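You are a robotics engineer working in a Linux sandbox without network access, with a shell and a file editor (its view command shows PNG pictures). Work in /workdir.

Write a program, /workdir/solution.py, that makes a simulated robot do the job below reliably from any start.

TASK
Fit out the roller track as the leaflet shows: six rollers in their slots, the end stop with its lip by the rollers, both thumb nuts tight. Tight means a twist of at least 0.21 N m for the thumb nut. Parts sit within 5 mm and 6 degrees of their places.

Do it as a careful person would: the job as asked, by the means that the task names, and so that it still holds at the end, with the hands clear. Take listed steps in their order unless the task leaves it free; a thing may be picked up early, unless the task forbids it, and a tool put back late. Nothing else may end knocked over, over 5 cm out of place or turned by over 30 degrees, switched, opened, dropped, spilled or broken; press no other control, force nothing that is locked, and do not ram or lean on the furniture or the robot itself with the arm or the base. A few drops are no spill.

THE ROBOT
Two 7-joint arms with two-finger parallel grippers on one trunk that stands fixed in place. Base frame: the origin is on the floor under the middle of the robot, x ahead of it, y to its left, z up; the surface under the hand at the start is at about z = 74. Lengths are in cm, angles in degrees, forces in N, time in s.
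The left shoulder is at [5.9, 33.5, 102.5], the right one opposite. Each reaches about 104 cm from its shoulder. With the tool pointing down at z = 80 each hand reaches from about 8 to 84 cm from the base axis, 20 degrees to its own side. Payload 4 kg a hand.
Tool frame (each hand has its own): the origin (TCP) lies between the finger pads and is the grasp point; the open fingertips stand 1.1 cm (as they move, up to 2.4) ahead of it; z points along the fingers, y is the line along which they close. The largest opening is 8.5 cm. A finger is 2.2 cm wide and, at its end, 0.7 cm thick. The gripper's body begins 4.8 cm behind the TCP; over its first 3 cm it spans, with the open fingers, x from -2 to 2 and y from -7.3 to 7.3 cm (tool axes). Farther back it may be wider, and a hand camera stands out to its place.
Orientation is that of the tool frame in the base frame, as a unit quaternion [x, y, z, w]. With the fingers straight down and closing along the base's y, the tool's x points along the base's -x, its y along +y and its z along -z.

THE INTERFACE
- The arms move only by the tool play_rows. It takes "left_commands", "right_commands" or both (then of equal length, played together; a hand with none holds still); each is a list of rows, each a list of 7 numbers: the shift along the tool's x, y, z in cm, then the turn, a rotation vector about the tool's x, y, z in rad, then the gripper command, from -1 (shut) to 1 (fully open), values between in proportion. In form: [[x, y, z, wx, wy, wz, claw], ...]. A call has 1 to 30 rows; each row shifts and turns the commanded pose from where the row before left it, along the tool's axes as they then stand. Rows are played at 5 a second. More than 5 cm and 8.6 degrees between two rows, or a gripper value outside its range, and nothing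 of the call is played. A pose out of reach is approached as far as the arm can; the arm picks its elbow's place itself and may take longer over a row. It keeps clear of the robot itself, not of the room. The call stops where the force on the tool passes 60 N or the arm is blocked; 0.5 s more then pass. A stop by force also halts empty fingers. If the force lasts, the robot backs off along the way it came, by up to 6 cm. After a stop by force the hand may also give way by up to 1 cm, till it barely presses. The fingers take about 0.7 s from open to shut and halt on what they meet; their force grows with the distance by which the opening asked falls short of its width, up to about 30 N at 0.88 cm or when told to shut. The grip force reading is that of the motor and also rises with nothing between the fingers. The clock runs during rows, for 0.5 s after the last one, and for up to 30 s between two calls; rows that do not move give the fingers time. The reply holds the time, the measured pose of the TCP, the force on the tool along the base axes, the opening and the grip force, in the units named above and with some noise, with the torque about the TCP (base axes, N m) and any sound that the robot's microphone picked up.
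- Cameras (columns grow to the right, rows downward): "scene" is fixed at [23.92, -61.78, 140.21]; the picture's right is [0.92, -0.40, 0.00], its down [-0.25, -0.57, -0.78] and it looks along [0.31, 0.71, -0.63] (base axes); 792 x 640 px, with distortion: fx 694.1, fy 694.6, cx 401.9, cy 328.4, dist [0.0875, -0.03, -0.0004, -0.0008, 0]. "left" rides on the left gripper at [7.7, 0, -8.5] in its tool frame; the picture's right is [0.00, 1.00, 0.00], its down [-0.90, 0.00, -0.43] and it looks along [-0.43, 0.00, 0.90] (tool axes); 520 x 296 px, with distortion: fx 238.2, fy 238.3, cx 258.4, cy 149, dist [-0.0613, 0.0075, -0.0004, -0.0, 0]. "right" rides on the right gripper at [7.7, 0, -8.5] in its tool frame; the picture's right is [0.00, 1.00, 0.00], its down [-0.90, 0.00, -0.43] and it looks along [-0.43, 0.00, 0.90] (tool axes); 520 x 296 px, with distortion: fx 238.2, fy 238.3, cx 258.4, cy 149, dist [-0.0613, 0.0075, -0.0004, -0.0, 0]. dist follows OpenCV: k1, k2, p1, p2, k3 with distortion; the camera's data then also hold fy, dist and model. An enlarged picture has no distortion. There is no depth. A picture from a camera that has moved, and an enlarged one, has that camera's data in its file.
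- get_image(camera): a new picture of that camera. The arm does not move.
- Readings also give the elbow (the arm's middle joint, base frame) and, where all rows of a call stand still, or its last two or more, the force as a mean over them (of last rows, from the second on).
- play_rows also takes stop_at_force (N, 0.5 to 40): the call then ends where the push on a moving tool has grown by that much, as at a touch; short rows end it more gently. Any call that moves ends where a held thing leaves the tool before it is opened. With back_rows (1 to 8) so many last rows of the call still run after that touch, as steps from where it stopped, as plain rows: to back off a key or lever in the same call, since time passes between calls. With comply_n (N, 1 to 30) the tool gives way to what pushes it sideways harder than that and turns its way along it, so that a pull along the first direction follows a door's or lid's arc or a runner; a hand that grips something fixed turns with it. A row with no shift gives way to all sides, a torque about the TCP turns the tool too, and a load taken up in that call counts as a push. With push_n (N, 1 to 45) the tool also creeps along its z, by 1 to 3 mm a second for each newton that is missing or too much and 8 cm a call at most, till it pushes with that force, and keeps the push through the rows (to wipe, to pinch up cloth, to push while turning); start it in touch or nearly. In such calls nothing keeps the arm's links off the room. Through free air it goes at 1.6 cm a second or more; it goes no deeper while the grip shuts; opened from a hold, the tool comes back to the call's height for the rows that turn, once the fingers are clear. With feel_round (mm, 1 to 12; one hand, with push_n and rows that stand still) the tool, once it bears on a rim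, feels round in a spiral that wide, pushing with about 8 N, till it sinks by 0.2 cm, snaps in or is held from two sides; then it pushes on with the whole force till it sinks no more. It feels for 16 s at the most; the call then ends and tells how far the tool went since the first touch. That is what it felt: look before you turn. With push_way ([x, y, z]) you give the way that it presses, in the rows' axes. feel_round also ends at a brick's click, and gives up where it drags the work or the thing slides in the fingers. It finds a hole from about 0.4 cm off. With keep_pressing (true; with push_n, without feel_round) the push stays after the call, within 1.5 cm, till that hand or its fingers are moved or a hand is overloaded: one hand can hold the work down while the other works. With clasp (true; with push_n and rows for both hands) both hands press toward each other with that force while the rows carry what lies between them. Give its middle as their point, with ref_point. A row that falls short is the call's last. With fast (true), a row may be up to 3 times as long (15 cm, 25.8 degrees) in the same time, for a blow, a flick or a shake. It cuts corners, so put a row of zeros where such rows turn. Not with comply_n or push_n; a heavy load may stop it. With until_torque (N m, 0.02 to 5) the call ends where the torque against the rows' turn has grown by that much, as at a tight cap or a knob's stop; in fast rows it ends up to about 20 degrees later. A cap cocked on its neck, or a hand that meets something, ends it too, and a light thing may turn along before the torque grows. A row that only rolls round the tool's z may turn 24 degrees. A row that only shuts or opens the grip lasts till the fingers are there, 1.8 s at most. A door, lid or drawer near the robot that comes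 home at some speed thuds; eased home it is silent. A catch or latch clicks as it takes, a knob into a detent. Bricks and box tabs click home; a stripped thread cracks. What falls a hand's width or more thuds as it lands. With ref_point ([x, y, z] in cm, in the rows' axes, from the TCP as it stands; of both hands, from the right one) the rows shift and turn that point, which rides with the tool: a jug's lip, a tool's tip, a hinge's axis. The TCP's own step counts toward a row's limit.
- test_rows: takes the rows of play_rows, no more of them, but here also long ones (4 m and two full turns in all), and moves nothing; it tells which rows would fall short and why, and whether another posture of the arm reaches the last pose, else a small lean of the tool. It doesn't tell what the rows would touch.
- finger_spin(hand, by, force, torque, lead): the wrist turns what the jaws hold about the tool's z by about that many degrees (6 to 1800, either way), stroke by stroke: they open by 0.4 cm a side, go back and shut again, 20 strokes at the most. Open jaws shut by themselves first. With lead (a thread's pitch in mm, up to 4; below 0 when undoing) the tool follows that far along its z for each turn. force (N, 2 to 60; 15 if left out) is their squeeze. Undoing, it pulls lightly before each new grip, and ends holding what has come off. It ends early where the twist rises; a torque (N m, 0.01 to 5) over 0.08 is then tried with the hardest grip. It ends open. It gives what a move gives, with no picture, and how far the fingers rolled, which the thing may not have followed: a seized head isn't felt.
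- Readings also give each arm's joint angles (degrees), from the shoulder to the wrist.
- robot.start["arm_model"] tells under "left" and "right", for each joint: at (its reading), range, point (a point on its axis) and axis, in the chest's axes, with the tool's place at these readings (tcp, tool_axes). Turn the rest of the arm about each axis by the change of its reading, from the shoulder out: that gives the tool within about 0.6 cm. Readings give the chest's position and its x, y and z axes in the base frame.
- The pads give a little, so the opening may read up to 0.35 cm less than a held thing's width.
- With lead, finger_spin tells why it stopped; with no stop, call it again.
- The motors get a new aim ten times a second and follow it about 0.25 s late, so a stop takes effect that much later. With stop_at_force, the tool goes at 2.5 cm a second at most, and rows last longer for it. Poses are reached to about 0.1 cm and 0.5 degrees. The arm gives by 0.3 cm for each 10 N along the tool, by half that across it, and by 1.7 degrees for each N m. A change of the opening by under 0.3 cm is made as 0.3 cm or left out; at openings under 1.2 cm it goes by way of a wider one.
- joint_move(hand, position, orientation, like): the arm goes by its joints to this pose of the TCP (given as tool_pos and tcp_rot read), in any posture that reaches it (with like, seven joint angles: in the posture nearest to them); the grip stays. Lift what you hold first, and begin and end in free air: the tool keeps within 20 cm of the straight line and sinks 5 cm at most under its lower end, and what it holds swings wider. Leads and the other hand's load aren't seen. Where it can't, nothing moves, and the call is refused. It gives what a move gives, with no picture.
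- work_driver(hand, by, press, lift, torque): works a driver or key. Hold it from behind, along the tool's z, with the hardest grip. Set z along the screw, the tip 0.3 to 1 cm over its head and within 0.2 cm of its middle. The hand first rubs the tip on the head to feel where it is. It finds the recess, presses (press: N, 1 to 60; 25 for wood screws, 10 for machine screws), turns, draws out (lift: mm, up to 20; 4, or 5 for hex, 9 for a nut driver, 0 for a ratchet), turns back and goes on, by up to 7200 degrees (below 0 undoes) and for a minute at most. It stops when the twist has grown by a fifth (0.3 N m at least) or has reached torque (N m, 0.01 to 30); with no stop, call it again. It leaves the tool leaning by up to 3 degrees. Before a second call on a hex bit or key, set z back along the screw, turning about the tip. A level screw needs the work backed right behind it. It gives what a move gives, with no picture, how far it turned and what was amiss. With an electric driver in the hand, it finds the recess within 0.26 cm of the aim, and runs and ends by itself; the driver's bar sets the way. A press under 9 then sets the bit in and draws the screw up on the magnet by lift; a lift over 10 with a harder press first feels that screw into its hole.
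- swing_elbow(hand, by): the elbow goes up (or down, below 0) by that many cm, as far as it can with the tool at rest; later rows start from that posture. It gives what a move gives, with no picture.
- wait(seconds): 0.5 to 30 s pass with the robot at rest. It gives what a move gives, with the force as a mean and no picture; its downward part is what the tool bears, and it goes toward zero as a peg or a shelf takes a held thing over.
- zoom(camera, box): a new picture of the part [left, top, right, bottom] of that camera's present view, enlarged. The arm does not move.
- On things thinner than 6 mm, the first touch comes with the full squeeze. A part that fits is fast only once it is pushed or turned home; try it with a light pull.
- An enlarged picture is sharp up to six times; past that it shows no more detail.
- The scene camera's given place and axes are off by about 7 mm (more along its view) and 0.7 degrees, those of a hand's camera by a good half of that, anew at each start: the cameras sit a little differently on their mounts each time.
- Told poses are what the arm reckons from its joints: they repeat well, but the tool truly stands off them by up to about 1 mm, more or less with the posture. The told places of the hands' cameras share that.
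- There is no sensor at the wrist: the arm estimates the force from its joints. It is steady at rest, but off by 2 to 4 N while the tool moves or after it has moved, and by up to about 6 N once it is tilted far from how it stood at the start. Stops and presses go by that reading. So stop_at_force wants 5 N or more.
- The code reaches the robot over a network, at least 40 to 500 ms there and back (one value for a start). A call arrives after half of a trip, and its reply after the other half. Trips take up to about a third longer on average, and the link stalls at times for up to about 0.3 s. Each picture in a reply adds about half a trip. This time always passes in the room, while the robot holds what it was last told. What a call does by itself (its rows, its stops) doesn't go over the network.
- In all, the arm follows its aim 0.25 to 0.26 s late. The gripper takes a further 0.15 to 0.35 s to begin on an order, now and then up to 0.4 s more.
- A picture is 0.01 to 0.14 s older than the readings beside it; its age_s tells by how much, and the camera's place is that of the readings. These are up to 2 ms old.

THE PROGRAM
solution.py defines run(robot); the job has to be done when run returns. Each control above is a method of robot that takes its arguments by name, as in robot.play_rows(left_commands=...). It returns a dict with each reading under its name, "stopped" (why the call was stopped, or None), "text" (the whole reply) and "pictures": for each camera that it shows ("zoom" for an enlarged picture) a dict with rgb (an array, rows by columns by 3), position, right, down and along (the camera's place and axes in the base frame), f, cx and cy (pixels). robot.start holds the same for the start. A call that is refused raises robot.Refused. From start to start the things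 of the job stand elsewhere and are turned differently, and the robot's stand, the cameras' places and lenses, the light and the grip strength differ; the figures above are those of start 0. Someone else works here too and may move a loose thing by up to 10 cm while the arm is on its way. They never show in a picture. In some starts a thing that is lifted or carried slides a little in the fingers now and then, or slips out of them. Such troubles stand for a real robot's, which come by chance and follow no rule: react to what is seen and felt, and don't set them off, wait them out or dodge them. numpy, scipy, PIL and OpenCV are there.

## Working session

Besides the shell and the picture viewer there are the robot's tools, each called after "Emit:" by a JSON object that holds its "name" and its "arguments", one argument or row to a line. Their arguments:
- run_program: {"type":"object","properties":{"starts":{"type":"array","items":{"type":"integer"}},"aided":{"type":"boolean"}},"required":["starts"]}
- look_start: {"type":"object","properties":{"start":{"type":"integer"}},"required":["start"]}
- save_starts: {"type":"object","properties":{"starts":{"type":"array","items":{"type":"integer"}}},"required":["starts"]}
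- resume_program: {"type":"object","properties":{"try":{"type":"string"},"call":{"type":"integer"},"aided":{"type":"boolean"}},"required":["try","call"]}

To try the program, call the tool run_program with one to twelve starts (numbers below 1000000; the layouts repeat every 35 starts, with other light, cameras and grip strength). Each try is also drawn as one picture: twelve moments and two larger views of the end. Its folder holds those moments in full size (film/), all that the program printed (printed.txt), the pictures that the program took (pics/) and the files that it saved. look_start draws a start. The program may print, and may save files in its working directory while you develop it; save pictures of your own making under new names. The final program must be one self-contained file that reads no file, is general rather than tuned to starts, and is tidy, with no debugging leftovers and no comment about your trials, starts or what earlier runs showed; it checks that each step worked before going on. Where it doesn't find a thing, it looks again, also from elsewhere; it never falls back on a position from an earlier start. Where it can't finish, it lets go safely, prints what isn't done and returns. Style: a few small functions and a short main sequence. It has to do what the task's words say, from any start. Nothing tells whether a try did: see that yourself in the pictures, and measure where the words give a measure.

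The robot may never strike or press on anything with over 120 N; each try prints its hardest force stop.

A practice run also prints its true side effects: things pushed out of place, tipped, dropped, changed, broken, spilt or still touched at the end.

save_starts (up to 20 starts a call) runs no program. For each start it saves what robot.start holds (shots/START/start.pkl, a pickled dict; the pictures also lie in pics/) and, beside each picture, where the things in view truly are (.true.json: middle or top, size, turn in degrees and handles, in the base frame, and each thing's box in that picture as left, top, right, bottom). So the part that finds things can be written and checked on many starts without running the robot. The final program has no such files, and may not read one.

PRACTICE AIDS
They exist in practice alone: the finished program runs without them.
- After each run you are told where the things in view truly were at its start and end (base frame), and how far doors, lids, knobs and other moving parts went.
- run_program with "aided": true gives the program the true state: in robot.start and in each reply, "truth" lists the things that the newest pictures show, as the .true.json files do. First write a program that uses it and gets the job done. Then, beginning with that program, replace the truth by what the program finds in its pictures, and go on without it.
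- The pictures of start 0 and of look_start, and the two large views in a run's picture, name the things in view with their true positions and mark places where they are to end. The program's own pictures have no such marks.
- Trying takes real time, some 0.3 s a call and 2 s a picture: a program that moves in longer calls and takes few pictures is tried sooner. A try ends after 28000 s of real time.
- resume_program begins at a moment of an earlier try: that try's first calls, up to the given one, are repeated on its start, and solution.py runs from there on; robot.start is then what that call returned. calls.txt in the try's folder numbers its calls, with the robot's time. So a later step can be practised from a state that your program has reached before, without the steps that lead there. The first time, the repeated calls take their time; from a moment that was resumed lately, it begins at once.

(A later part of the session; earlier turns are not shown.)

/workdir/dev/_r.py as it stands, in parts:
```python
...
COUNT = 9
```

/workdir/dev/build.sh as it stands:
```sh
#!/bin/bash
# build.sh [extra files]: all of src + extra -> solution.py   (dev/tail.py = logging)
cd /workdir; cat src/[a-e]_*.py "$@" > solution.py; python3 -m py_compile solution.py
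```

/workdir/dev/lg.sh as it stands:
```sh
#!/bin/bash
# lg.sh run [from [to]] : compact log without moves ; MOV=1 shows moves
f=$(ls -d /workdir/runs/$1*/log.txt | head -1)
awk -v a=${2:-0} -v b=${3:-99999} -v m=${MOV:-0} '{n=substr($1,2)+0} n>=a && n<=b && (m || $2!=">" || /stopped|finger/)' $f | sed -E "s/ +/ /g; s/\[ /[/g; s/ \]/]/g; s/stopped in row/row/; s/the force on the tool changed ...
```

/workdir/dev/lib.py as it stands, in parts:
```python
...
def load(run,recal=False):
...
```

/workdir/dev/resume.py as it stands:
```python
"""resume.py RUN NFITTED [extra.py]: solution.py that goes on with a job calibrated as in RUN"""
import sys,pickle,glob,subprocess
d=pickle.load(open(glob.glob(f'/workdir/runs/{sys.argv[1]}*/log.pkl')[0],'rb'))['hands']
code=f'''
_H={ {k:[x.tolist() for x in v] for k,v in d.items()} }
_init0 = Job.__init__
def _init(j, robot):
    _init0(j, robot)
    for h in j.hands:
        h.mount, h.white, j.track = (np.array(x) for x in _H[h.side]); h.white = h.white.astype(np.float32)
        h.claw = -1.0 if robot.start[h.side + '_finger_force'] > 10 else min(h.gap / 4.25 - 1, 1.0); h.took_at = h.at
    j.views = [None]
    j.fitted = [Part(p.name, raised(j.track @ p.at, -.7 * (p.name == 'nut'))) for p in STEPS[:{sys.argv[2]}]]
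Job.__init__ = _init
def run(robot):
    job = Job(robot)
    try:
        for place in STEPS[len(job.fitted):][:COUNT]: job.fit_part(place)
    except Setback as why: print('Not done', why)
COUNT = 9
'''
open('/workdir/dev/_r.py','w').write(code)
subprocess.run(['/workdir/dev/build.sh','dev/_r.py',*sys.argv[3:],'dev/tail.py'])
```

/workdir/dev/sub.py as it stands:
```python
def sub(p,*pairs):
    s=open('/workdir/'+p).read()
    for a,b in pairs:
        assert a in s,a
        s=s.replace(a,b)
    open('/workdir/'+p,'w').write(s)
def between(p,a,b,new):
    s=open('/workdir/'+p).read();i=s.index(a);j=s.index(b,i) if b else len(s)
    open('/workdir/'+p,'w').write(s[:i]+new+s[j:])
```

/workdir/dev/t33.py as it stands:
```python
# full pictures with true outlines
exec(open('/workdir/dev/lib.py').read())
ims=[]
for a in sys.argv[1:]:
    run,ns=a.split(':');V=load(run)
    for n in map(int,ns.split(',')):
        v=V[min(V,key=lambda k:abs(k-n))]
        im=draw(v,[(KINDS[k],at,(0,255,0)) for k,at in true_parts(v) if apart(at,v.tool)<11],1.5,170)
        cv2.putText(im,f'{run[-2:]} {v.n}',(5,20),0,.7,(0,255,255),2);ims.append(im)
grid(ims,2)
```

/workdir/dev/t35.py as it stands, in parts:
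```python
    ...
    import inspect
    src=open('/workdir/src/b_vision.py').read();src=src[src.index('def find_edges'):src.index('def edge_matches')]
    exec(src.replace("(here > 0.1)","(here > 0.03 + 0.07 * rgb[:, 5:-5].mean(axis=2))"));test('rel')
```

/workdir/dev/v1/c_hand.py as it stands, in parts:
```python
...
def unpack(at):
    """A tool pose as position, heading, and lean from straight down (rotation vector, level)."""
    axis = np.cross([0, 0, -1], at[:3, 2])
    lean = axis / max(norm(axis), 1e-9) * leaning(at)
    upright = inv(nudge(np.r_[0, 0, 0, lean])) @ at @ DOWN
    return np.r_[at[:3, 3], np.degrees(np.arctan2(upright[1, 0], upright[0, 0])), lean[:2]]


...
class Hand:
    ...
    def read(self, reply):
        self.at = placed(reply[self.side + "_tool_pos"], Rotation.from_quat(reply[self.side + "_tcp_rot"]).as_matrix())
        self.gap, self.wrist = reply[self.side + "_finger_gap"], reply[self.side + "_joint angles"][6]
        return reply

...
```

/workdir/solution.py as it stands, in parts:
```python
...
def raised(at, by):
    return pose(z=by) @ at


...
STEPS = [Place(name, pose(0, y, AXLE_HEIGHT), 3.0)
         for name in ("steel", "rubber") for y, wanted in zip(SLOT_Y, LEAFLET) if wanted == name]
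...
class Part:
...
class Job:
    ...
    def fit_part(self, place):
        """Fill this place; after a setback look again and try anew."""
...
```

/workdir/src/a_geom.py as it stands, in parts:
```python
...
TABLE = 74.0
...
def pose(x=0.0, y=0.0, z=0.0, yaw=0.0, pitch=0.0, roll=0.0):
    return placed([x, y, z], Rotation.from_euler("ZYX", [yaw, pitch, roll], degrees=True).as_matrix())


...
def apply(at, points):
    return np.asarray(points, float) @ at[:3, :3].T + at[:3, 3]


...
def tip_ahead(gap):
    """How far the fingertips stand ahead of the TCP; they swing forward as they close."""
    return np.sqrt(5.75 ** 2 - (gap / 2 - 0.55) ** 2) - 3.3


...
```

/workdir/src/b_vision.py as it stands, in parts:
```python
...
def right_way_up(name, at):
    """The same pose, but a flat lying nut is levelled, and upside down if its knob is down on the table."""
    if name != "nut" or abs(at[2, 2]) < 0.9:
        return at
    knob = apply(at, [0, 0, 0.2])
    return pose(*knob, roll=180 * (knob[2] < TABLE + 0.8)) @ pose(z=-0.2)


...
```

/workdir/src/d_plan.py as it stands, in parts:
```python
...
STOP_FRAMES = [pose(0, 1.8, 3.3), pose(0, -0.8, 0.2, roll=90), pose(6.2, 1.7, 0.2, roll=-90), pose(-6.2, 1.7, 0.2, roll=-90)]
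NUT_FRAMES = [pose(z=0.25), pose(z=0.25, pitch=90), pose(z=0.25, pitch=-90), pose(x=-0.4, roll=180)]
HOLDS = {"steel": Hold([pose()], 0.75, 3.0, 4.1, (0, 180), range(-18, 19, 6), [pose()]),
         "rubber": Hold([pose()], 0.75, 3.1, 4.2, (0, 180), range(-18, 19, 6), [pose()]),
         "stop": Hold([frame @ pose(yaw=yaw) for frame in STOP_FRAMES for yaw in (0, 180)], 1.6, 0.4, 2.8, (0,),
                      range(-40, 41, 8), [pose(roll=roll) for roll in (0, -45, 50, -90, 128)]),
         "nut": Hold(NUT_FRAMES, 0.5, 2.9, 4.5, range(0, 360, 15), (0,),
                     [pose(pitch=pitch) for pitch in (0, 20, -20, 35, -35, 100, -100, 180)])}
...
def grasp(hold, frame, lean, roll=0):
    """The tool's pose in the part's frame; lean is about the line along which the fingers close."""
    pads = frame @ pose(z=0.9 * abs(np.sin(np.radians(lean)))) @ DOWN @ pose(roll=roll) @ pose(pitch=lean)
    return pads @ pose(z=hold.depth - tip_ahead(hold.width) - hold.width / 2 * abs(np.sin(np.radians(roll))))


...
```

```bash
cd /workdir; W=230 dev/lg.sh 026 | grep -v "survey track" | cut -c1-230
```

```text
[24] loose nut [75.8 14. 74.8 . .] nut [65.7 -21.3 74.8 . .]
[24] PLAN nut left final cost 18.8 take [76. 14. 77. 15. 1. -3.] give [68. 1. 83. -150. -2. 3.]
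[28] measure nut [75.78 13.99 74.79 . . .] sh 1.00 [1. 1.] ERR [-.02 -.11 -.01] .0 true [75.8, 14.1, 74.8] tilt 0
[30] measure nut [75.78 13.97 74.86 . . .] sh .97 [.97 .97] ERR [-.02 -.13 .06] .0 true [75.8, 14.1, 74.8] tilt 0
[32] gripping nut gap 2.97 ERR [-.05 -.13 .1] .0 true [75.8, 14.1, 74.8] tilt 0
[35] sight nut slip [-.1 -.01 .06 -.01 . .] goal [-.08 -.11 . -.01] miss [.17 -.22 5.24 -.06] sh [1. 1. 1. .92] ERR [-.12 -.13 .04] .0 true [67.4, 1.3, 86.1] tilt 0
[37] sight nut slip [-.08 0 .05 -.01 . .] goal [-.09 -.12 . -.03] miss [-.05 .03 1.16 .19] sh [.97 .97 .95 .87] ERR [-.12 -.16 .06] .0 true [67.7, 1.2, 82.0] tilt 1
[42] > play_r l 6 {saf: 7} t=481.7 [67.72 1.25 83.24 -150.09 -1.71 2.86] gap 2.97 F [-.4, 1.0, 1.6] Tz .06 q7 -50.4 {'stopped': "row 6 (left hand): F was asked; the commanded pose now lies on the row's line, as far along as the to
[43] sight nut slip [-.07 0 .04 -.01 . .] goal [-.06 -.09 . -.04] miss [-.04 -.07 .13 -.34] sh [1. 1. 1. .89] ERR [-.04 -.04 .13] .0 true [67.6, 1.2, 80.9] tilt 0
[46] measure nut [67.49 1.12 80.91 -149.97 . .] sh 1.00 [1. 1.] ERR [-.11 -.08 .01] .0 true [67.6, 1.2, 80.9] tilt 0
[46] released nut off [.13 -.02 .01 . . .] ERR [-.11 -.08 .01] .0 true [67.6, 1.2, 80.9] tilt 0
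[46] PLAN nut left final cost 14.1 take [67. 1. 83. 150. . .] give [68. 1. 83. 150. . .]
[49] measure nut [67.49 1.21 80.92 -149.97 . .] sh .98 [.98 .98] ERR [-.11 .01 .02] .0 true [67.6, 1.2, 80.9] tilt 0
[51] measure nut [67.56 1.14 81.07 -149.97 . .] sh 1.00 [1. 1.] ERR [-.04 -.06 .17] .0 true [67.6, 1.2, 80.9] tilt 0
[53] gripping nut gap 2.97 ERR [-.07 -.04 .13] .0 true [67.6, 1.2, 80.9] tilt 0
[54] > finger l 0 {'by': 720, 'force': 15, 'torque': .25, 'lead': 1.25} t=555.6 [67.57 1.17 83.01 149.62 -.69 .07] gap 4.43 F [.2, -.5, .6] Tz -.1 q7 4.3 {'fingers rolled': 720.0, 'strokes': 6}
[56] > finger l 0 {'by': 720, 'force': 15, 'torque': .25, 'lead': 1.25} t=617.7 [67.57 1.15 82.62 149.51 -.17 -.19] gap 4.43 F [-.1, .2, .2] Tz -.09 q7 3.5 {'fingers rolled': 720.0, 'strokes': 6}
[58] > finger l 0 {'by': 720, 'force': 15, 'torque': .25, 'lead': 1.25} t=679.2 [67.6 1.15 82.37 149.73 -1.06 .05] gap 4.43 F [-.5, -1.4, .3] Tz .13 q7 3.4 {'fingers rolled': 720.0, 'strokes': 6}
[60] > finger l 0 {'by': 720, 'force': 15, 'torque': .25, 'lead': 1.25} t=693.5 [67.6 1.11 82.47 128.2 -.4 -.57] gap 4.4 F [.4, .5, .8] Tz -.07 q7 23.2 {'stopped': 'the twist at the wrist rose to the torque asked for', 'fingers ro
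[61] > finger l 0 {'by': 60, 'force': 15, 'torque': .4, 'lead': 1.25} t=706.2 [67.59 1.06 82.5 117.33 -.4 -.43] gap 4.4 F [-.1, .1, 1.3] Tz .01 q7 33.5 {'stopped': 'the twist at the wrist rose to the torque asked for', 'fingers ro
[62] > finger l 0 {'by': 30, 'force': 15, 'torque': .4, 'lead': 1.25} t=718.2 [67.6 1.05 82.53 116.4 -.65 -.4] gap 4.4 F [.0, .6, .4] Tz .03 q7 34.4 {'stopped': 'the twist at the wrist rose to the torque asked for', 'fingers rolle
[65] measure nut [67.52 1.18 80.21 150.03 . .] sh .92 [.92 .92] ERR [-.08 -.02 .01] .0 true [67.6, 1.2, 80.2] tilt 0
[65] released nut off [.09 .03 .01 0 . .] ERR [-.08 -.02 .01] .0 true [67.6, 1.2, 80.2] tilt 0
[65] PLAN nut right aside cost 14.8 take [65. -20. 77. -45. -23. -23.] give [44. -3. 77. -135. 34. -34.]
[69] measure nut [65.71 -21.37 74.78 . . 180.] sh .82 [.82 .82] ERR [.01 -.07 -.02] .0 true [65.7, -21.3, 74.8] tilt 180
[71] measure nut [66.16 -21.79 74.46 . . 180.] sh .67 [.65 .67] ERR [.46 -.49 -.34] .0 true [65.7, -21.3, 74.8] tilt 180
[73] gripping nut gap 2.67 ERR [.09 -.13 -.06] .0 true [65.7, -21.3, 74.8] tilt 180
[75] sight nut slip [.13 0 .07 .01 . -.] goal [-.05 -.02 . -.02] miss [-11.01 -.1 -1.74 .15] sh [.76 .76 .84 .57] ERR [-.02 -.19 .22] .0 true [45.7, -1.6, 86.5] tilt 99
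[77] sight nut slip [.03 -.01 .22 .01 0 .] goal [-.08 .02 . .01] miss [-.87 .02 -.1 .15] sh [.7 .81 .87 .71] ERR [-.04 -.07 -.05] .0 true [45.5, -1.7, 76.5] tilt 99
[81] > play_r r 6 {saf: 7} t=757.6 [44.02 -3.23 77.45 -135.02 34.16 -34.04] gap 2.59 F [2.2, -1.0, 1.8] Tz .09 q7 -107.1 {'stopped': "row 6 (right hand): F was asked; the commanded pose now lies on the row's line, as far along as 
[81] SETBACK in sight the part has slipped out
[81] SETBACK in set_down the part has slipped out
[109] loose nut [66. -21.5 74.5 . .]
[109] PLAN nut right aside cost 13.1 take [66. -21. 76. -165. 0 .] give [46. -2. 77. 165. . -.]
[112] measure nut [65.81 -21.44 74.53 . . 180.] sh 1.00 [1. 1.] ERR [-.09 -.14 -.27] .0 true [65.9, -21.3, 74.8] tilt 180
[114] measure nut [65.81 -21.47 74.6 . . 180.] sh .94 [.94 .94] ERR [-.09 -.17 -.2] .0 true [65.9, -21.3, 74.8] tilt 180
[116] gripping nut gap 3.0 ERR [-.03 -.15 -.12] .0 true [65.9, -21.3, 74.8] tilt 180
[118] sight nut slip [-.09 . .06 . . -.] goal [.02 -.13 . -.06] miss [.25 -.04 -11.66 -.33] sh [1. 1. 1. .73] ERR [-.02 -.05 -.14] .0 true [45.3, -1.9, 86.6] tilt 180
[120] sight nut slip [-.05 . .01 0 . .] goal [.01 .01 . -.01] miss [-.04 -.21 -1.05 .07] sh [.76 .76 .76 .52] ERR [.02 -.04 -.15] .0 true [45.5, -2.0, 76.0] tilt 180
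[126] sight nut slip [-.04 -.01 .03 .01 0 .] goal [.04 .01 . -.01] miss [.01 .02 .14 .03] sh [.88 .88 .85 .16] ERR [-.05 -.01 -.14] .0 true [45.6, -1.8, 74.8] tilt 180
[128] released nut off [-.03 .04 .14 .1 .03 -.23] ERR [-.05 -.01 -.14] .0 true [45.6, -1.8, 74.8] tilt 180
[153] loose nut [45.5 -1.8 74.8 . .]
[153] PLAN nut left aside cost 13.2 take [44. -2. 77. 15. 8. -31.] give [44. 8. 77. 150. -24. -42.]
[157] measure nut [45.6 -1.8 74.76 . . 180.] sh 1.00 [1. 1.] ERR [. . -.04] .0 true [45.6, -1.8, 74.8] tilt 180
[159] measure nut [45.72 -1.78 74.7 . . 180.] sh .82 [.82 .82] ERR [.12 .02 -.1] .0 true [45.6, -1.8, 74.8] tilt 180
[161] gripping nut gap 2.65 ERR [-.03 -.01 .] .0 true [45.6, -1.8, 74.8] tilt 180
[162] SETBACK in sight the part has slipped out
[162] SETBACK in set_down the part has slipped out
[189] loose nut [45.8 -1.9 74.7 . .]
[189] PLAN nut left aside cost 12.9 take [44. -2. 77. 15. 8. -31.] give [44. 11. 77. 150. -24. -42.]
[193] measure nut [45.93 -1.82 74.66 . . 180.] sh 1.00 [1. 1.] ERR [.13 -.02 -.14] .0 true [45.8, -1.8, 74.8] tilt 180
[195] measure nut [45.95 -1.79 74.7 . . 180.] sh .85 [.85 .85] ERR [.15 .01 -.1] .0 true [45.8, -1.8, 74.8] tilt 180
[197] SETBACK in pick the grip missed the part
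[222] loose nut [46. -1.9 74.6 . .]
[222] PLAN nut left aside cost 13.4 take [45. -2. 77. 15. 8. -31.] give [44. 5. 77. 135. -34. -34.]
[226] measure nut [46.18 -1.83 74.64 . . 180.] sh 1.00 [1. 1.] 
[228] measure nut [46.22 -1.85 74.66 . . 180.] sh .85 [.85 .85] 
[230] gripping nut gap 3.0 
[232] sight nut slip [.02 0 -.03 -.01 . .] goal [.01 -.12 . -.03] miss [-11.02 .09 -2.06 .01] sh [.59 .59 .66 .93] ERR [.11 -.02 -.12] .0 true [45.4, 4.2, 86.9] tilt 100
[234] sight nut slip [. 0 -.02 . . -.] goal [. .04 . -.02] miss [-.98 -.11 -.1 -.01] sh [.68 .68 .68 .84] ERR [.09 -.03 -.15] .0 true [45.4, 4.1, 76.7] tilt 100
[237] sight nut slip [.01 . -.02 -.01 . .] goal [.02 .02 . -.04] miss [.06 .01 .02 -.18] sh [.65 .68 .65 .77] ERR [.05 -.02 -.09] .0 true [45.5, 4.2, 75.6] tilt 100
[239] released nut off [.06 .04 .02 .2 -.18 .3] ERR [.05 -.02 -.09] .0 true [45.5, 4.2, 75.6] tilt 100
[263] loose nut [45. 4.1 75.4 40.7 .]
[263] PLAN nut right aside cost 16.8 take [45. 3. 77. -45. 33. 11.] give [45. -3. 77. 75. 37. -10.]
[266] measure nut [45.03 4.14 75.26 40.71 . 90.] sh .83 [.83 .83] ERR [.03 .04 -.14] .0 true [45.0, 4.1, 75.4] tilt 90
[268] measure nut [45.02 4.09 75.37 40.71 . 90.] sh .76 [.76 .76] ERR [.02 -.01 -.03] .0 true [45.0, 4.1, 75.4] tilt 90
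[270] gripping nut gap 3.0 ERR [.02 -.01 -.02] .0 true [45.0, 4.1, 75.4] tilt 90
[273] sight nut slip [.05 . .05 .05 . -.] goal [.07 .02 . -.04] miss [-3.92 .04 10.88 -.1] sh [.79 .79 .82 .92] ERR [.06 -.08 -.03] .0 true [45.5, -1.7, 86.6] tilt 20
[275] sight nut slip [.06 . .05 . . -.] goal [.04 . . -.01] miss [-.34 .01 .95 -.12] sh [.8 .8 .69 .76] ERR [.05 -.13 -.08] .0 true [45.5, -1.7, 76.1] tilt 20
[277] > play_r r 6 {saf: 7} t=1210.1 [45.16 -3.32 76.94 75.39 36.82 -9.46] gap 3.0 F [.4, -.6, .7] Tz .01 q7 -149.2 {'stopped': "row 6 (right hand): F was asked; the commanded pose now lies on the row's line, as far along as the t
[278] sight nut slip [.04 . .06 .03 . -.] goal [.09 .04 . -.03] miss [-.05 .06 -.03 -.02] sh [.68 .73 .71 .77] ERR [.04 -.14 -.01] .0 true [45.5, -1.7, 75.0] tilt 20
[280] released nut off [.01 -.02 -.01 .4 -.02 .01] ERR [.04 -.14 -.01] .0 true [45.5, -1.7, 75.0] tilt 20
[306] loose nut [45.4 -2.4 74.8 . .]
[306] PLAN nut left final cost 12.1 take [45. -2. 77. 150. . .] give [52. 1. 83. 105. . .]
[310] measure nut [45.28 -2.33 74.78 . . .] sh 1.00 [1. 1.] ERR [-.02 -.03 -.02] .0 true [45.3, -2.3, 74.8] tilt 0
[312] measure nut [45.37 -2.37 74.94 . . .] sh 1.00 [1. 1.] ERR [.07 -.07 .14] .0 true [45.3, -2.3, 74.8] tilt 0
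[314] gripping nut gap 2.89 ERR [.03 -.05 .07] .0 true [45.3, -2.3, 74.8] tilt 0
[316] sight nut slip [-.01 0 .02 .01 . -.] goal [-.04 .04 . -.04] miss [-.01 -.05 5.35 .09] sh [1. 1. 1. .48] ERR [-.07 .01 .05] .0 true [52.5, 1.2, 86.2] tilt 1
[318] sight nut slip [-.01 0 .01 .01 . -.] goal [-.03 .07 . -.05] miss [-.03 .02 1.16 .09] sh [.94 .94 .94 .84] ERR [-.03 0 .06] .0 true [52.4, 1.2, 82.0] tilt 1
[323] > play_r l 6 {saf: 7} t=1300.7 [52.37 1.19 83.16 104.95 .02 -.16] gap 2.89 F [-1.2, -.5, 1.5] Tz .02 q7 3.1 {'stopped': "row 6 (left hand): F was asked; the commanded pose now lies on the row's line, as far along as the tool
[324] sight nut slip [.02 0 .01 .01 . -.] goal [-.02 .05 . -.04] miss [-.03 .02 .12 .02] sh [1. 1. 1. .88] ERR [-.01 -.03 .12] .0 true [52.4, 1.2, 80.9] tilt 0
[325] > finger l 0 {'by': 720, 'force': 15, 'torque': .25, 'lead': 1.25} t=1360.6 [52.35 1.19 82.77 104.54 .14 -1.13] gap 4.4 F [-.5, 1.2, 1.7] Tz -.03 q7 24.1 {'fingers rolled': 720.0, 'strokes': 6}
[327] > finger l 0 {'by': 720, 'force': 15, 'torque': .25, 'lead': 1.25} t=1422.0 [52.38 1.22 82.65 104.22 -.87 -.19] gap 4.4 F [-.2, .6, .8] Tz .04 q7 30.8 {'fingers rolled': 720.0, 'strokes': 6}
[329] > finger l 0 {'by': 720, 'force': 15, 'torque': .25, 'lead': 1.25} t=1483.0 [52.35 1.22 82.31 104.95 .38 -1.01] gap 4.4 F [.5, -.2, 1.0] Tz -.09 q7 29.9 {'fingers rolled': 720.0, 'strokes': 6}
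[331] > finger l 0 {'by': 720, 'force': 15, 'torque': .25, 'lead': 1.25} t=1496.5 [52.4 1.14 82.37 88.7 .16 -.33] gap 4.4 F [-1.1, .6, .9] Tz .0 q7 44.2 {'stopped': 'the twist at the wrist rose to the torque asked for', 'fingers r
[332] > finger l 0 {'by': 60, 'force': 15, 'torque': .4, 'lead': 1.25} t=1508.4 [52.39 1.18 82.38 80.76 .15 -.17] gap 4.4 F [-.2, .3, .3] Tz -.01 q7 51.0 {'stopped': 'the twist at the wrist rose to the torque asked for', 'fingers 
[333] > finger l 0 {'by': 30, 'force': 15, 'torque': .4, 'lead': 1.25} t=1520.5 [52.39 1.16 82.39 78.3 .16 -.02] gap 4.4 F [1.4, .4, .7] Tz .08 q7 53.1 {'stopped': 'the twist at the wrist rose to the torque asked for', 'fingers ro
[336] measure nut [52.39 1.18 80.21 105.03 . .] sh .92 [.92 .92] ERR [-.01 -.02 .01] .0 true [52.4, 1.2, 80.2] tilt 0
[336] released nut off [.03 .02 .01 . . .] ERR [-.01 -.02 .01] .0 true [52.4, 1.2, 80.2] tilt 0
[336] END cpu 52
```

```bash
cd /workdir; cat > dev/t63.py <<'E'
exec(open('/workdir/dev/lib.py').read())
h=HOLDS['nut']; at=pose(z=0.8,roll=180)
for lean in (32,-32):
    T=at@grasp(h,h.frames[3],lean); tip=tip_ahead(2.9)
    print(lean,unpack(T),'pad corners',apply(T,[[-1.1,0,tip],[1.1,0,tip],[-1.1,0,tip-1],[1.1,0,tip-1]])[:,[0,2]].round(2).tolist())
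E
python3 dev/t63.py; MOV=1 dev/lg.sh 026 157 162;  MOV=1 dev/lg.sh 026 226 231; MOV=1 dev/lg.sh 026 69 74; python3 dev/t33.py 026:159,228,232,71
```

```text
32 [ 0.6   0.    2.87 -0.   -0.   32.  ] pad corners [[0.27, 0.27], [-1.6, 1.44], [0.8, 1.12], [-1.07, 2.28]]
-32 [ -1.4    0.     2.87   0.    -0.   -32.  ] pad corners [[0.8, 1.44], [-1.07, 0.27], [0.27, 2.28], [-1.6, 1.12]]
[157] measure nut [45.6 -1.8 74.76 . . 180.] sh 1.00 [1. 1.] ERR [. . -.04] .0 true [45.6, -1.8, 74.8] tilt 180
[158] > play_r l 11 {saf: 10} t=936.0 [43.64 -2.44 78.05 15.2 8.14 -31.14] gap 4.48 F [-1.6, .2, 1.6] Tz .1 q7 47.4 
[159] measure nut [45.72 -1.78 74.7 . . 180.] sh .82 [.82 .82] ERR [.12 .02 -.1] .0 true [45.6, -1.8, 74.8] tilt 180
[160] > play_r l 3 {saf: 10} t=937.6 [44.2 -2.14 76.91 14.71 8.45 -30.99] gap 4.48 F [-2.4, .6, .9] Tz .08 q7 47.0 
[161] > play_r l 2 t=939.0 [44.2 -2.26 77.17 14.71 8.36 -31.22] gap 2.65 F [-3.4, .2, 4.1] Tz .02 q7 47.2 
[161] gripping nut gap 2.65 ERR [-.03 -.01 .] .0 true [45.6, -1.8, 74.8] tilt 180
[162] > play_r l 30 t=947.1 [44.03 8.21 88.22 150.07 -24. -41.35] gap 2.59 F [-2.6, .8, .1] Tz -.02 q7 -123.8 
[162] SETBACK in sight the part has slipped out
[162] SETBACK in set_down the part has slipped out
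[226] measure nut [46.18 -1.83 74.64 . . 180.] sh 1.00 [1. 1.] 
[227] > play_r l 11 {saf: 10} t=1104.6 [44. -2.45 77.97 14.95 8.38 -30.87] gap 4.51 F [-2.0, 2.4, .9] Tz -.04 q7 40.3 
[228] measure nut [46.22 -1.85 74.66 . . 180.] sh .85 [.85 .85] 
[229] > play_r l 4 {saf: 10} t=1106.2 [44.88 -2.25 76.82 14.95 8.4 -30.98] gap 4.51 F [-1.9, .4, .5] Tz .14 q7 40.0 
[230] > play_r l 2 t=1107.6 [44.81 -2.27 76.87 14.93 7.88 -30.69] gap 3.0 F [-2.2, 1.8, .7] Tz -.03 q7 39.9 
[230] gripping nut gap 3.0 
[231] > play_r l 29 t=1114.0 [44.24 5.44 88.48 134.95 -33.89 -33.98] gap 3.0 F [-2.6, .3, .0] Tz -.01 q7 -108.7 
[69] measure nut [65.71 -21.37 74.78 . . 180.] sh .82 [.82 .82] ERR [.01 -.07 -.02] .0 true [65.7, -21.3, 74.8] tilt 180
[70] > play_r r 12 {saf: 10} t=740.1 [64.48 -20.08 77.77 -44.97 -22.44 -22.36] gap 4.51 F [1.8, 2.2, 2.0] Tz .06 q7 53.7 
[71] measure nut [66.16 -21.79 74.46 . . 180.] sh .67 [.65 .67] ERR [.46 -.49 -.34] .0 true [65.7, -21.3, 74.8] tilt 180
[72] > play_r r 3 {saf: 10} t=741.5 [64.77 -20.41 76.87 -44.96 -22.63 -23.08] gap 4.51 F [.4, 1.9, 1.8] Tz .08 q7 52.4 
[73] > play_r r 2 t=743.1 [64.83 -20.37 77.1 -45.07 -22.72 -23.26] gap 2.67 F [-.9, 1.9, 5.3] Tz .0 q7 52.3 
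[73] gripping nut gap 2.67 ERR [.09 -.13 -.06] .0 true [65.7, -21.3, 74.8] tilt 180
[74] > play_r r 27 t=749.2 [44.32 -3.16 88.4 -135.12 33.96 -33.71] gap 2.65 F [3.7, -.3, -3.7] Tz .29 q7 -103.8 
```

View /workdir/dev/a.png

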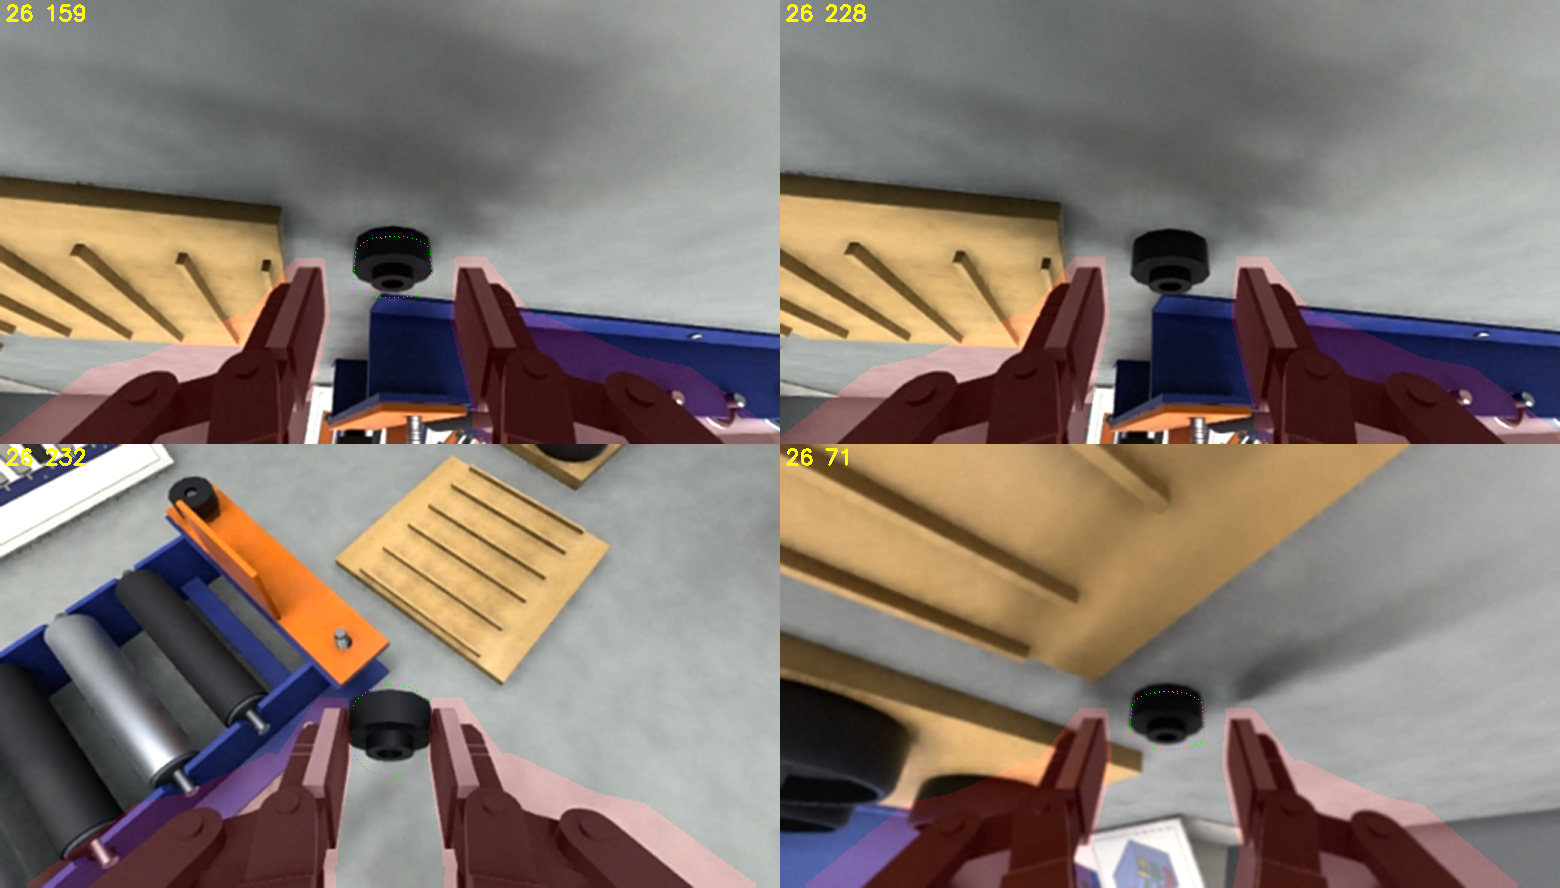

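```bash
cd /workdir; python3 - <<'E'
exec(open('/workdir/dev/sub.py').read())
sub('src/d_plan.py',("pose(x=-0.4, roll=180)]","pose(x=0.4, roll=180)]"))
sub('src/b_vision.py',("""    knob = apply(at, [0, 0, 0.2])
    return pose(*knob, roll=180 * (knob[2] < TABLE + 0.8)) @ pose(z=-0.2)
""","""    x, y, z = apply(at, [0, 0, 0.2])
    return pose(x, y, TABLE + 0.8, roll=180) if z < TABLE + 0.8 else pose(x, y, z - 0.2)
"""))
E
python3 dev/resume.py 024_start76 7; grep -n "LANDED" runs/024_start76/log.txt | cut -c1-40; sed -n '236,246p' runs/024_start76/calls.txt; wc -l runs/024_start76/calls.txt
```

```text
209:[199] LANDED nut [15.8 12.9  0.8] ya
244:[239] LANDED nut [18.9 11.9  0.8] ya
236 473.5 s play_rows
237 473.6 s get_image
238 476.4 s play_rows
239 476.5 s get_image
240 483.1 s play_rows
241 487.4 s play_rows
242 487.5 s get_image
243 491.0 s play_rows
244 491.1 s get_image
245 494.5 s play_rows
246 494.6 s get_image
246 runs/024_start76/calls.txt
```

Emit:
{"name": "resume_program", "arguments": {
  "try": "024_start76",
  "call": 246,
  "aided": true
}}

```text
start 76: the program ran to its end; ended at 1405 s after 256 calls; force stops 0; side effects: none; picture: runs/027_start76/film.png
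truly, at the start (base frame, cm): steel roller middle [53.0, -13.6, 76.3], turned 94.0 degrees; steel roller middle [59.8, 55.1, 76.3], turned 76.0 degrees; steel roller middle [53.4, -19.8, 76.3], turned 94.0 degrees; rubber roller middle [58.3, 49.1, 76.3], turned 76.0 degrees; steel roller middle [56.8, 43.1, 76.3], turned 76.0 degrees; rubber roller middle [52.5, -7.4, 76.3], turned 94.0 degrees; end stop middle [73.8, 41.2, 76.5], turned 10.0 degrees; thumb nut middle [75.8, 14.1, 74.8], turned 171.0 degrees; thumb nut middle [70.7, -3.9, 74.8], turned -164.0 degrees; roller board middle [53.0, -13.6, 74.6], turned -86.0 degrees; tape hub middle [55.3, -30.6, 76.4], turned 90.0 degrees; roller board middle [58.3, 49.1, 74.6], turned -104.0 degrees; hub board middle [60.0, -36.0, 74.6], turned -90.0 degrees; tape hub middle [55.3, -41.4, 76.4], turned 90.0 degrees
truly, at the end (base frame, cm): steel roller middle [60.1, 23.0, 78.0], turned 90.0 degrees; steel roller middle [60.0, 28.0, 78.0], turned 90.0 degrees; steel roller middle [60.0, 13.0, 78.0], turned 90.0 degrees; rubber roller middle [60.1, 18.0, 78.0], turned 90.0 degrees; steel roller middle [60.0, 33.0, 78.0], turned 90.0 degrees; rubber roller middle [60.0, 8.0, 78.0], turned 90.0 degrees; end stop middle [60.0, 1.1, 81.5], turned -90.0 degrees; thumb nut middle [67.6, 1.2, 80.2], turned -33.0 degrees; thumb nut middle [52.4, 1.2, 80.2], turned -83.0 degrees; roller board middle [52.9, -13.5, 74.6], turned -86.0 degrees; tape hub middle [55.3, -41.4, 76.4], turned 90.0 degrees; tape hub middle [55.2, -30.5, 76.4], turned 90.0 degrees; hub board middle [60.0, -36.0, 74.6], turned -90.0 degrees; triple tape dispenser middle [61.5, -57.0, 78.6], turned -90.0 degrees; tape hub middle [64.7, -36.0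, 76.4], turned 90.0 degrees; roller track leaflet middle [91.1, 19.1, 87.3], turned -92.0 degrees
```

```bash
cd /workdir; W=170 dev/lg.sh 027 | grep -E "loose|PLAN|SETB|gripping|released|END|Error"
```

```text
[23] loose nut [78.9 13. 74.8 . .] nut [65.7 -21.4 74.8 . .]
[23] PLAN nut left aside cost 20.8 take [79. 14. 77. -60. -35. -20.] give [44. 5. 77. 150. -20. -35.]
[32] gripping nut gap 2.97 ERR [.01 -.18 .02] .0 true [78.9, 13.1, 74.8] tilt 180
[43] released nut off [-.09 .05 -.05 .45 -.32 -.02] ERR [.01 .01 .07] .0 true [45.5, 4.2, 75.6] tilt 100
[67] loose nut [45.2 4.1 75.4 57.6 .] nut [65.7 -21.3 74.8 . .]
[67] PLAN nut right aside cost 15.7 take [65. -22. 77. 60. 35. -20.] give [41. -3. 77. -135. 28. -28.]
[74] gripping nut gap 2.89 ERR [.11 -.01 -.11] .0 true [65.7, -21.3, 74.8] tilt 180
[83] released nut off [.1 -.04 .05 -.34 .13 .04] ERR [.07 -.05 -.14] .0 true [42.5, -1.8, 75.6] tilt 100
[108] loose nut [45.2 4. 75.4 57.6 .] nut [42.3 -2. 75.4 136.4 .]
[108] PLAN nut right aside cost 18.0 take [46. 3. 77. -28. 29. 20.] give [41. 10. 77. . . -38.]
[116] gripping nut gap 3.0 ERR [.02 .04 -.06] .0 true [45.2, 4.1, 75.4] tilt 90
[128] released nut off [-.02 .1 -.07 .07 -.54 .29] ERR [.07 -.04 -.05] .0 true [42.4, 10.3, 75.0] tilt 20
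[153] loose nut [41.9 10.3 74.9 . .] nut [42.3 -2. 75.5 135.7 .]
[153] PLAN nut left final cost 12.8 take [42. 10. 77. 150. . .] give [68. 1. 83. 150. . .]
[161] gripping nut gap 3.0 ERR [.06 -.04 .15] .0 true [41.8, 10.3, 74.8] tilt 0
[183] released nut off [.06 .03 . 0 . .] ERR [-.05 -.03 .] .0 true [67.6, 1.2, 80.2] tilt 0
[183] PLAN nut left aside cost 15.5 take [43. -1. 77. 41. -32. 13.] give [38. 4. 77. . . -38.]
[190] gripping nut gap 3.0 ERR [-.06 -.08 .05] .0 true [42.3, -1.9, 75.5] tilt 90
[202] released nut off [.09 -.05 .16 .1 .08 .22] ERR [-.04 -.1 .13] .0 true [39.7, 4.2, 75.0] tilt 20
[226] loose nut [39.1 4.1 74.9 . .]
[226] PLAN nut left final cost 11.0 take [39. 4. 77. 135. . .] give [52. 1. 83. 150. . .]
[234] gripping nut gap 2.92 ERR [-.02 -.08 .17] .0 true [39.1, 4.1, 74.8] tilt 0
[256] released nut off [.1 -.02 .01 0 . .] ERR [-.06 .02 .01] .0 true [52.4, 1.2, 80.2] tilt 0
[256] END cpu 32
```

```bash
cd /workdir; cat > dev/resume_all.py <<'E'
"""resume_all.py NFITTED COUNT: solution.py that goes on in any 024 try (calibration chosen by the chest's place)"""
import sys,pickle,glob,subprocess,numpy as np
table=[]
for f in sorted(glob.glob('/workdir/runs/024_*/log.pkl')):
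    d=pickle.load(open(f,'rb'))
    keys=[[*p['state']['left_tool_pos'],*p['state']['right_tool_pos']] for p in d['pics']]
    table.append((keys,{k:[x.tolist() for x in v] for k,v in d['hands'].items()}))
code=f'''
_T={table}
_init0 = Job.__init__
def _init(j, robot):
    _init0(j, robot)
    here = np.r_[j.hands[0].at[:3, 3], j.hands[1].at[:3, 3]]
    _H = min(_T, key=lambda e: norm(np.array(e[0]) - here, axis=1).min())[1]
    for h in j.hands:
        h.mount, h.white, j.track = (np.array(x) for x in _H[h.side]); h.white = h.white.astype(np.float32)
        h.claw = min(h.gap / 4.25 - 1, 1.0); h.took_at = h.at
    j.views = [None]
    j.fitted = [Part(p.name, raised(j.track @ p.at, -.7 * (p.name == 'nut'))) for p in STEPS[:{sys.argv[1]}]]
Job.__init__ = _init
def run(robot):
    job = Job(robot)
    try:
        for place in STEPS[len(job.fitted):][:{sys.argv[2]}]: job.fit_part(place)
    except Setback as why: print('Not done', why)
'''
open('/workdir/dev/_r.py','w').write(code)
subprocess.run(['/workdir/dev/build.sh','dev/_r.py',*sys.argv[3:],'dev/tail.py'])
E
python3 dev/resume_all.py 6 1; ls -la solution.py
```

```text
-rw-r--r-- 1 agent agent 122108 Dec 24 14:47 solution.py
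```

Emit:
{"name": "resume_program", "arguments": {
  "try": "024_start71",
  "call": 219,
  "aided": true
}}

```text
start 71: the program ran to its end; ended at 585 s after 41 calls; force stops 0; side effects: none; picture: runs/028_start71/film.png
truly, at the start (base frame, cm): steel roller middle [57.1, -22.8, 76.3], turned 107.0 degrees; steel roller middle [53.7, 43.4, 76.3], turned 91.0 degrees; steel roller middle [58.9, -28.8, 76.3], turned 107.0 degrees; rubber roller middle [53.8, 37.2, 76.3], turned 91.0 degrees; steel roller middle [53.9, 31.0, 76.3], turned 91.0 degrees; rubber roller middle [55.3, -16.9, 76.3], turned 107.0 degrees; end stop middle [76.0, 12.4, 76.5], turned -7.0 degrees; thumb nut middle [75.3, -2.8, 74.8], turned 50.0 degrees; thumb nut middle [76.1, -10.2, 74.8], turned 32.0 degrees; roller board middle [53.8, 37.2, 74.6], turned -89.0 degrees; roller board middle [57.1, -22.8, 74.6], turned -73.0 degrees; tape hub middle [55.3, -40.6, 76.4], turned 90.0 degrees
truly, at the end (base frame, cm): steel roller middle [60.1, 13.0, 78.0], turned 90.0 degrees; steel roller middle [60.0, 18.0, 78.0], turned 90.0 degrees; steel roller middle [59.9, 3.1, 78.0], turned 90.0 degrees; rubber roller middle [60.1, 8.0, 78.0], turned 90.0 degrees; steel roller middle [60.1, 23.0, 78.0], turned 90.0 degrees; rubber roller middle [60.0, -2.0, 78.0], turned 90.0 degrees; end stop middle [59.9, -8.9, 81.5], turned -90.0 degrees; thumb nut middle [75.0, -2.1, 74.8], turned 48.0 degrees; thumb nut middle [76.1, -10.2, 74.8], turned 32.0 degrees; roller board middle [57.1, -22.8, 74.6], turned -73.0 degrees; roller board middle [53.8, 37.2, 74.6], turned -89.0 degrees; address label middle [54.5, 62.5, 81.5], turned -90.0 degrees; tape hub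 middle [55.3, -40.6, 76.4], turned 90.0 degrees; label feeder middle [58.6, 62.5, 77.7], turned -90.0 degrees; roller track leaflet middle [91.7, 9.1, 87.3], turned -90.0 degrees; teal mailer right inner wall middle [37.3, 69.2, 74.1], turned to 0.0 degrees (shut 90.0, open 0.0)
truly, parts that move: teal mailer right inner wall turns from 90 (shut) to 0 (open) degrees: 0 at the start, 0 to 0 on the way, 0 at the end
```

Emit:
{"name": "resume_program", "arguments": {
  "try": "024_start74",
  "call": 174,
  "aided": true
}}

```text
start 74: the program ran to its end; ended at 1708 s after 447 calls; force stops 0; side effects: none; picture: runs/029_start74/film.png
truly, at the start (base frame, cm): steel roller middle [59.6, -22.6, 76.3], turned 84.0 degrees; steel roller middle [49.5, 43.0, 76.3], turned 111.0 degrees; steel roller middle [58.9, -28.7, 76.3], turned 84.0 degrees; rubber roller middle [51.7, 37.2, 76.3], turned 111.0 degrees; steel roller middle [54.0, 31.4, 76.3], turned 111.0 degrees; rubber roller middle [60.3, -16.4, 76.3], turned 84.0 degrees; end stop middle [74.3, 20.2, 76.5], turned -172.0 degrees; thumb nut middle [75.4, -1.3, 74.8], turned -92.0 degrees; thumb nut middle [72.0, -10.0, 74.8], turned -74.0 degrees; roller board middle [59.6, -22.6, 74.6], turned -96.0 degrees; tape hub middle [55.3, -40.6, 76.4], turned 90.0 degrees; hub board middle [60.0, -46.0, 74.6], turned -90.0 degrees; tape hub middle [64.7, -46.0, 76.4], turned 90.0 degrees; tape hub middle [55.3, -51.4, 76.4], turned 90.0 degrees; roller board middle [51.7, 37.2, 74.6], turned -69.0 degrees
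truly, at the end (base frame, cm): steel roller middle [60.1, 13.0, 78.0], turned 90.0 degrees; steel roller middle [60.0, 18.0, 78.0], turned 90.0 degrees; steel roller middle [60.0, 3.0, 78.0], turned 90.0 degrees; rubber roller middle [60.0, 8.0, 78.0], turned 90.0 degrees; steel roller middle [60.0, 23.0, 78.0], turned 90.0 degrees; rubber roller middle [60.0, -2.0, 78.0], turned 90.0 degrees; end stop middle [43.1, -14.6, 76.0], turned 0.0 degrees; thumb nut middle [75.4, -1.3, 74.8], turned -92.0 degrees; thumb nut middle [72.0, -10.0, 74.8], turned -74.0 degrees; roller board middle [59.6, -22.5, 74.6], turned -96.0 degrees; roller board middle [51.8, 37.2, 74.6], turned -69.0 degrees; address label middle [54.5, 62.5, 81.5], turned -90.0 degrees; roller track leaflet middle [90.3, 15.6, 87.3], turned -89.0 degrees; label feeder middle [58.6, 62.5, 77.7], turned -90.0 degrees; tape hub middle [55.3, -40.6, 76.4], turned 90.0 degrees
stop: the part has slipped out
stop: the hand was stopped on its way
stop: the part has slipped out
stop: the hand was stopped on its way
stop: the hand was stopped on its way
stop: the fingers met something
Traceback (most recent call last):
  File "solution.py", line 1087, in run
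    _run(LOG)
    ~~~~^^^^^
  File "solution.py", line 1013, in run
    for place in STEPS[len(job.fitted):][:1]: job.fit_part(place)
                                              ~~~~~~~~~~~~^^^^^^^
  File "solution.py", line 978, in fit_part
    if self.bring(place):
       ~~~~~~~~~~^^^^^^^
  File "solution.py", line 1068, in _limited
    if j.setbacks >= 6: raise RuntimeError('too many setbacks')
                        ^^^^^^^^^^^^^^^^^^^^^^^^^^^^^^^^^^^^^^^
RuntimeError: too many setbacks
```

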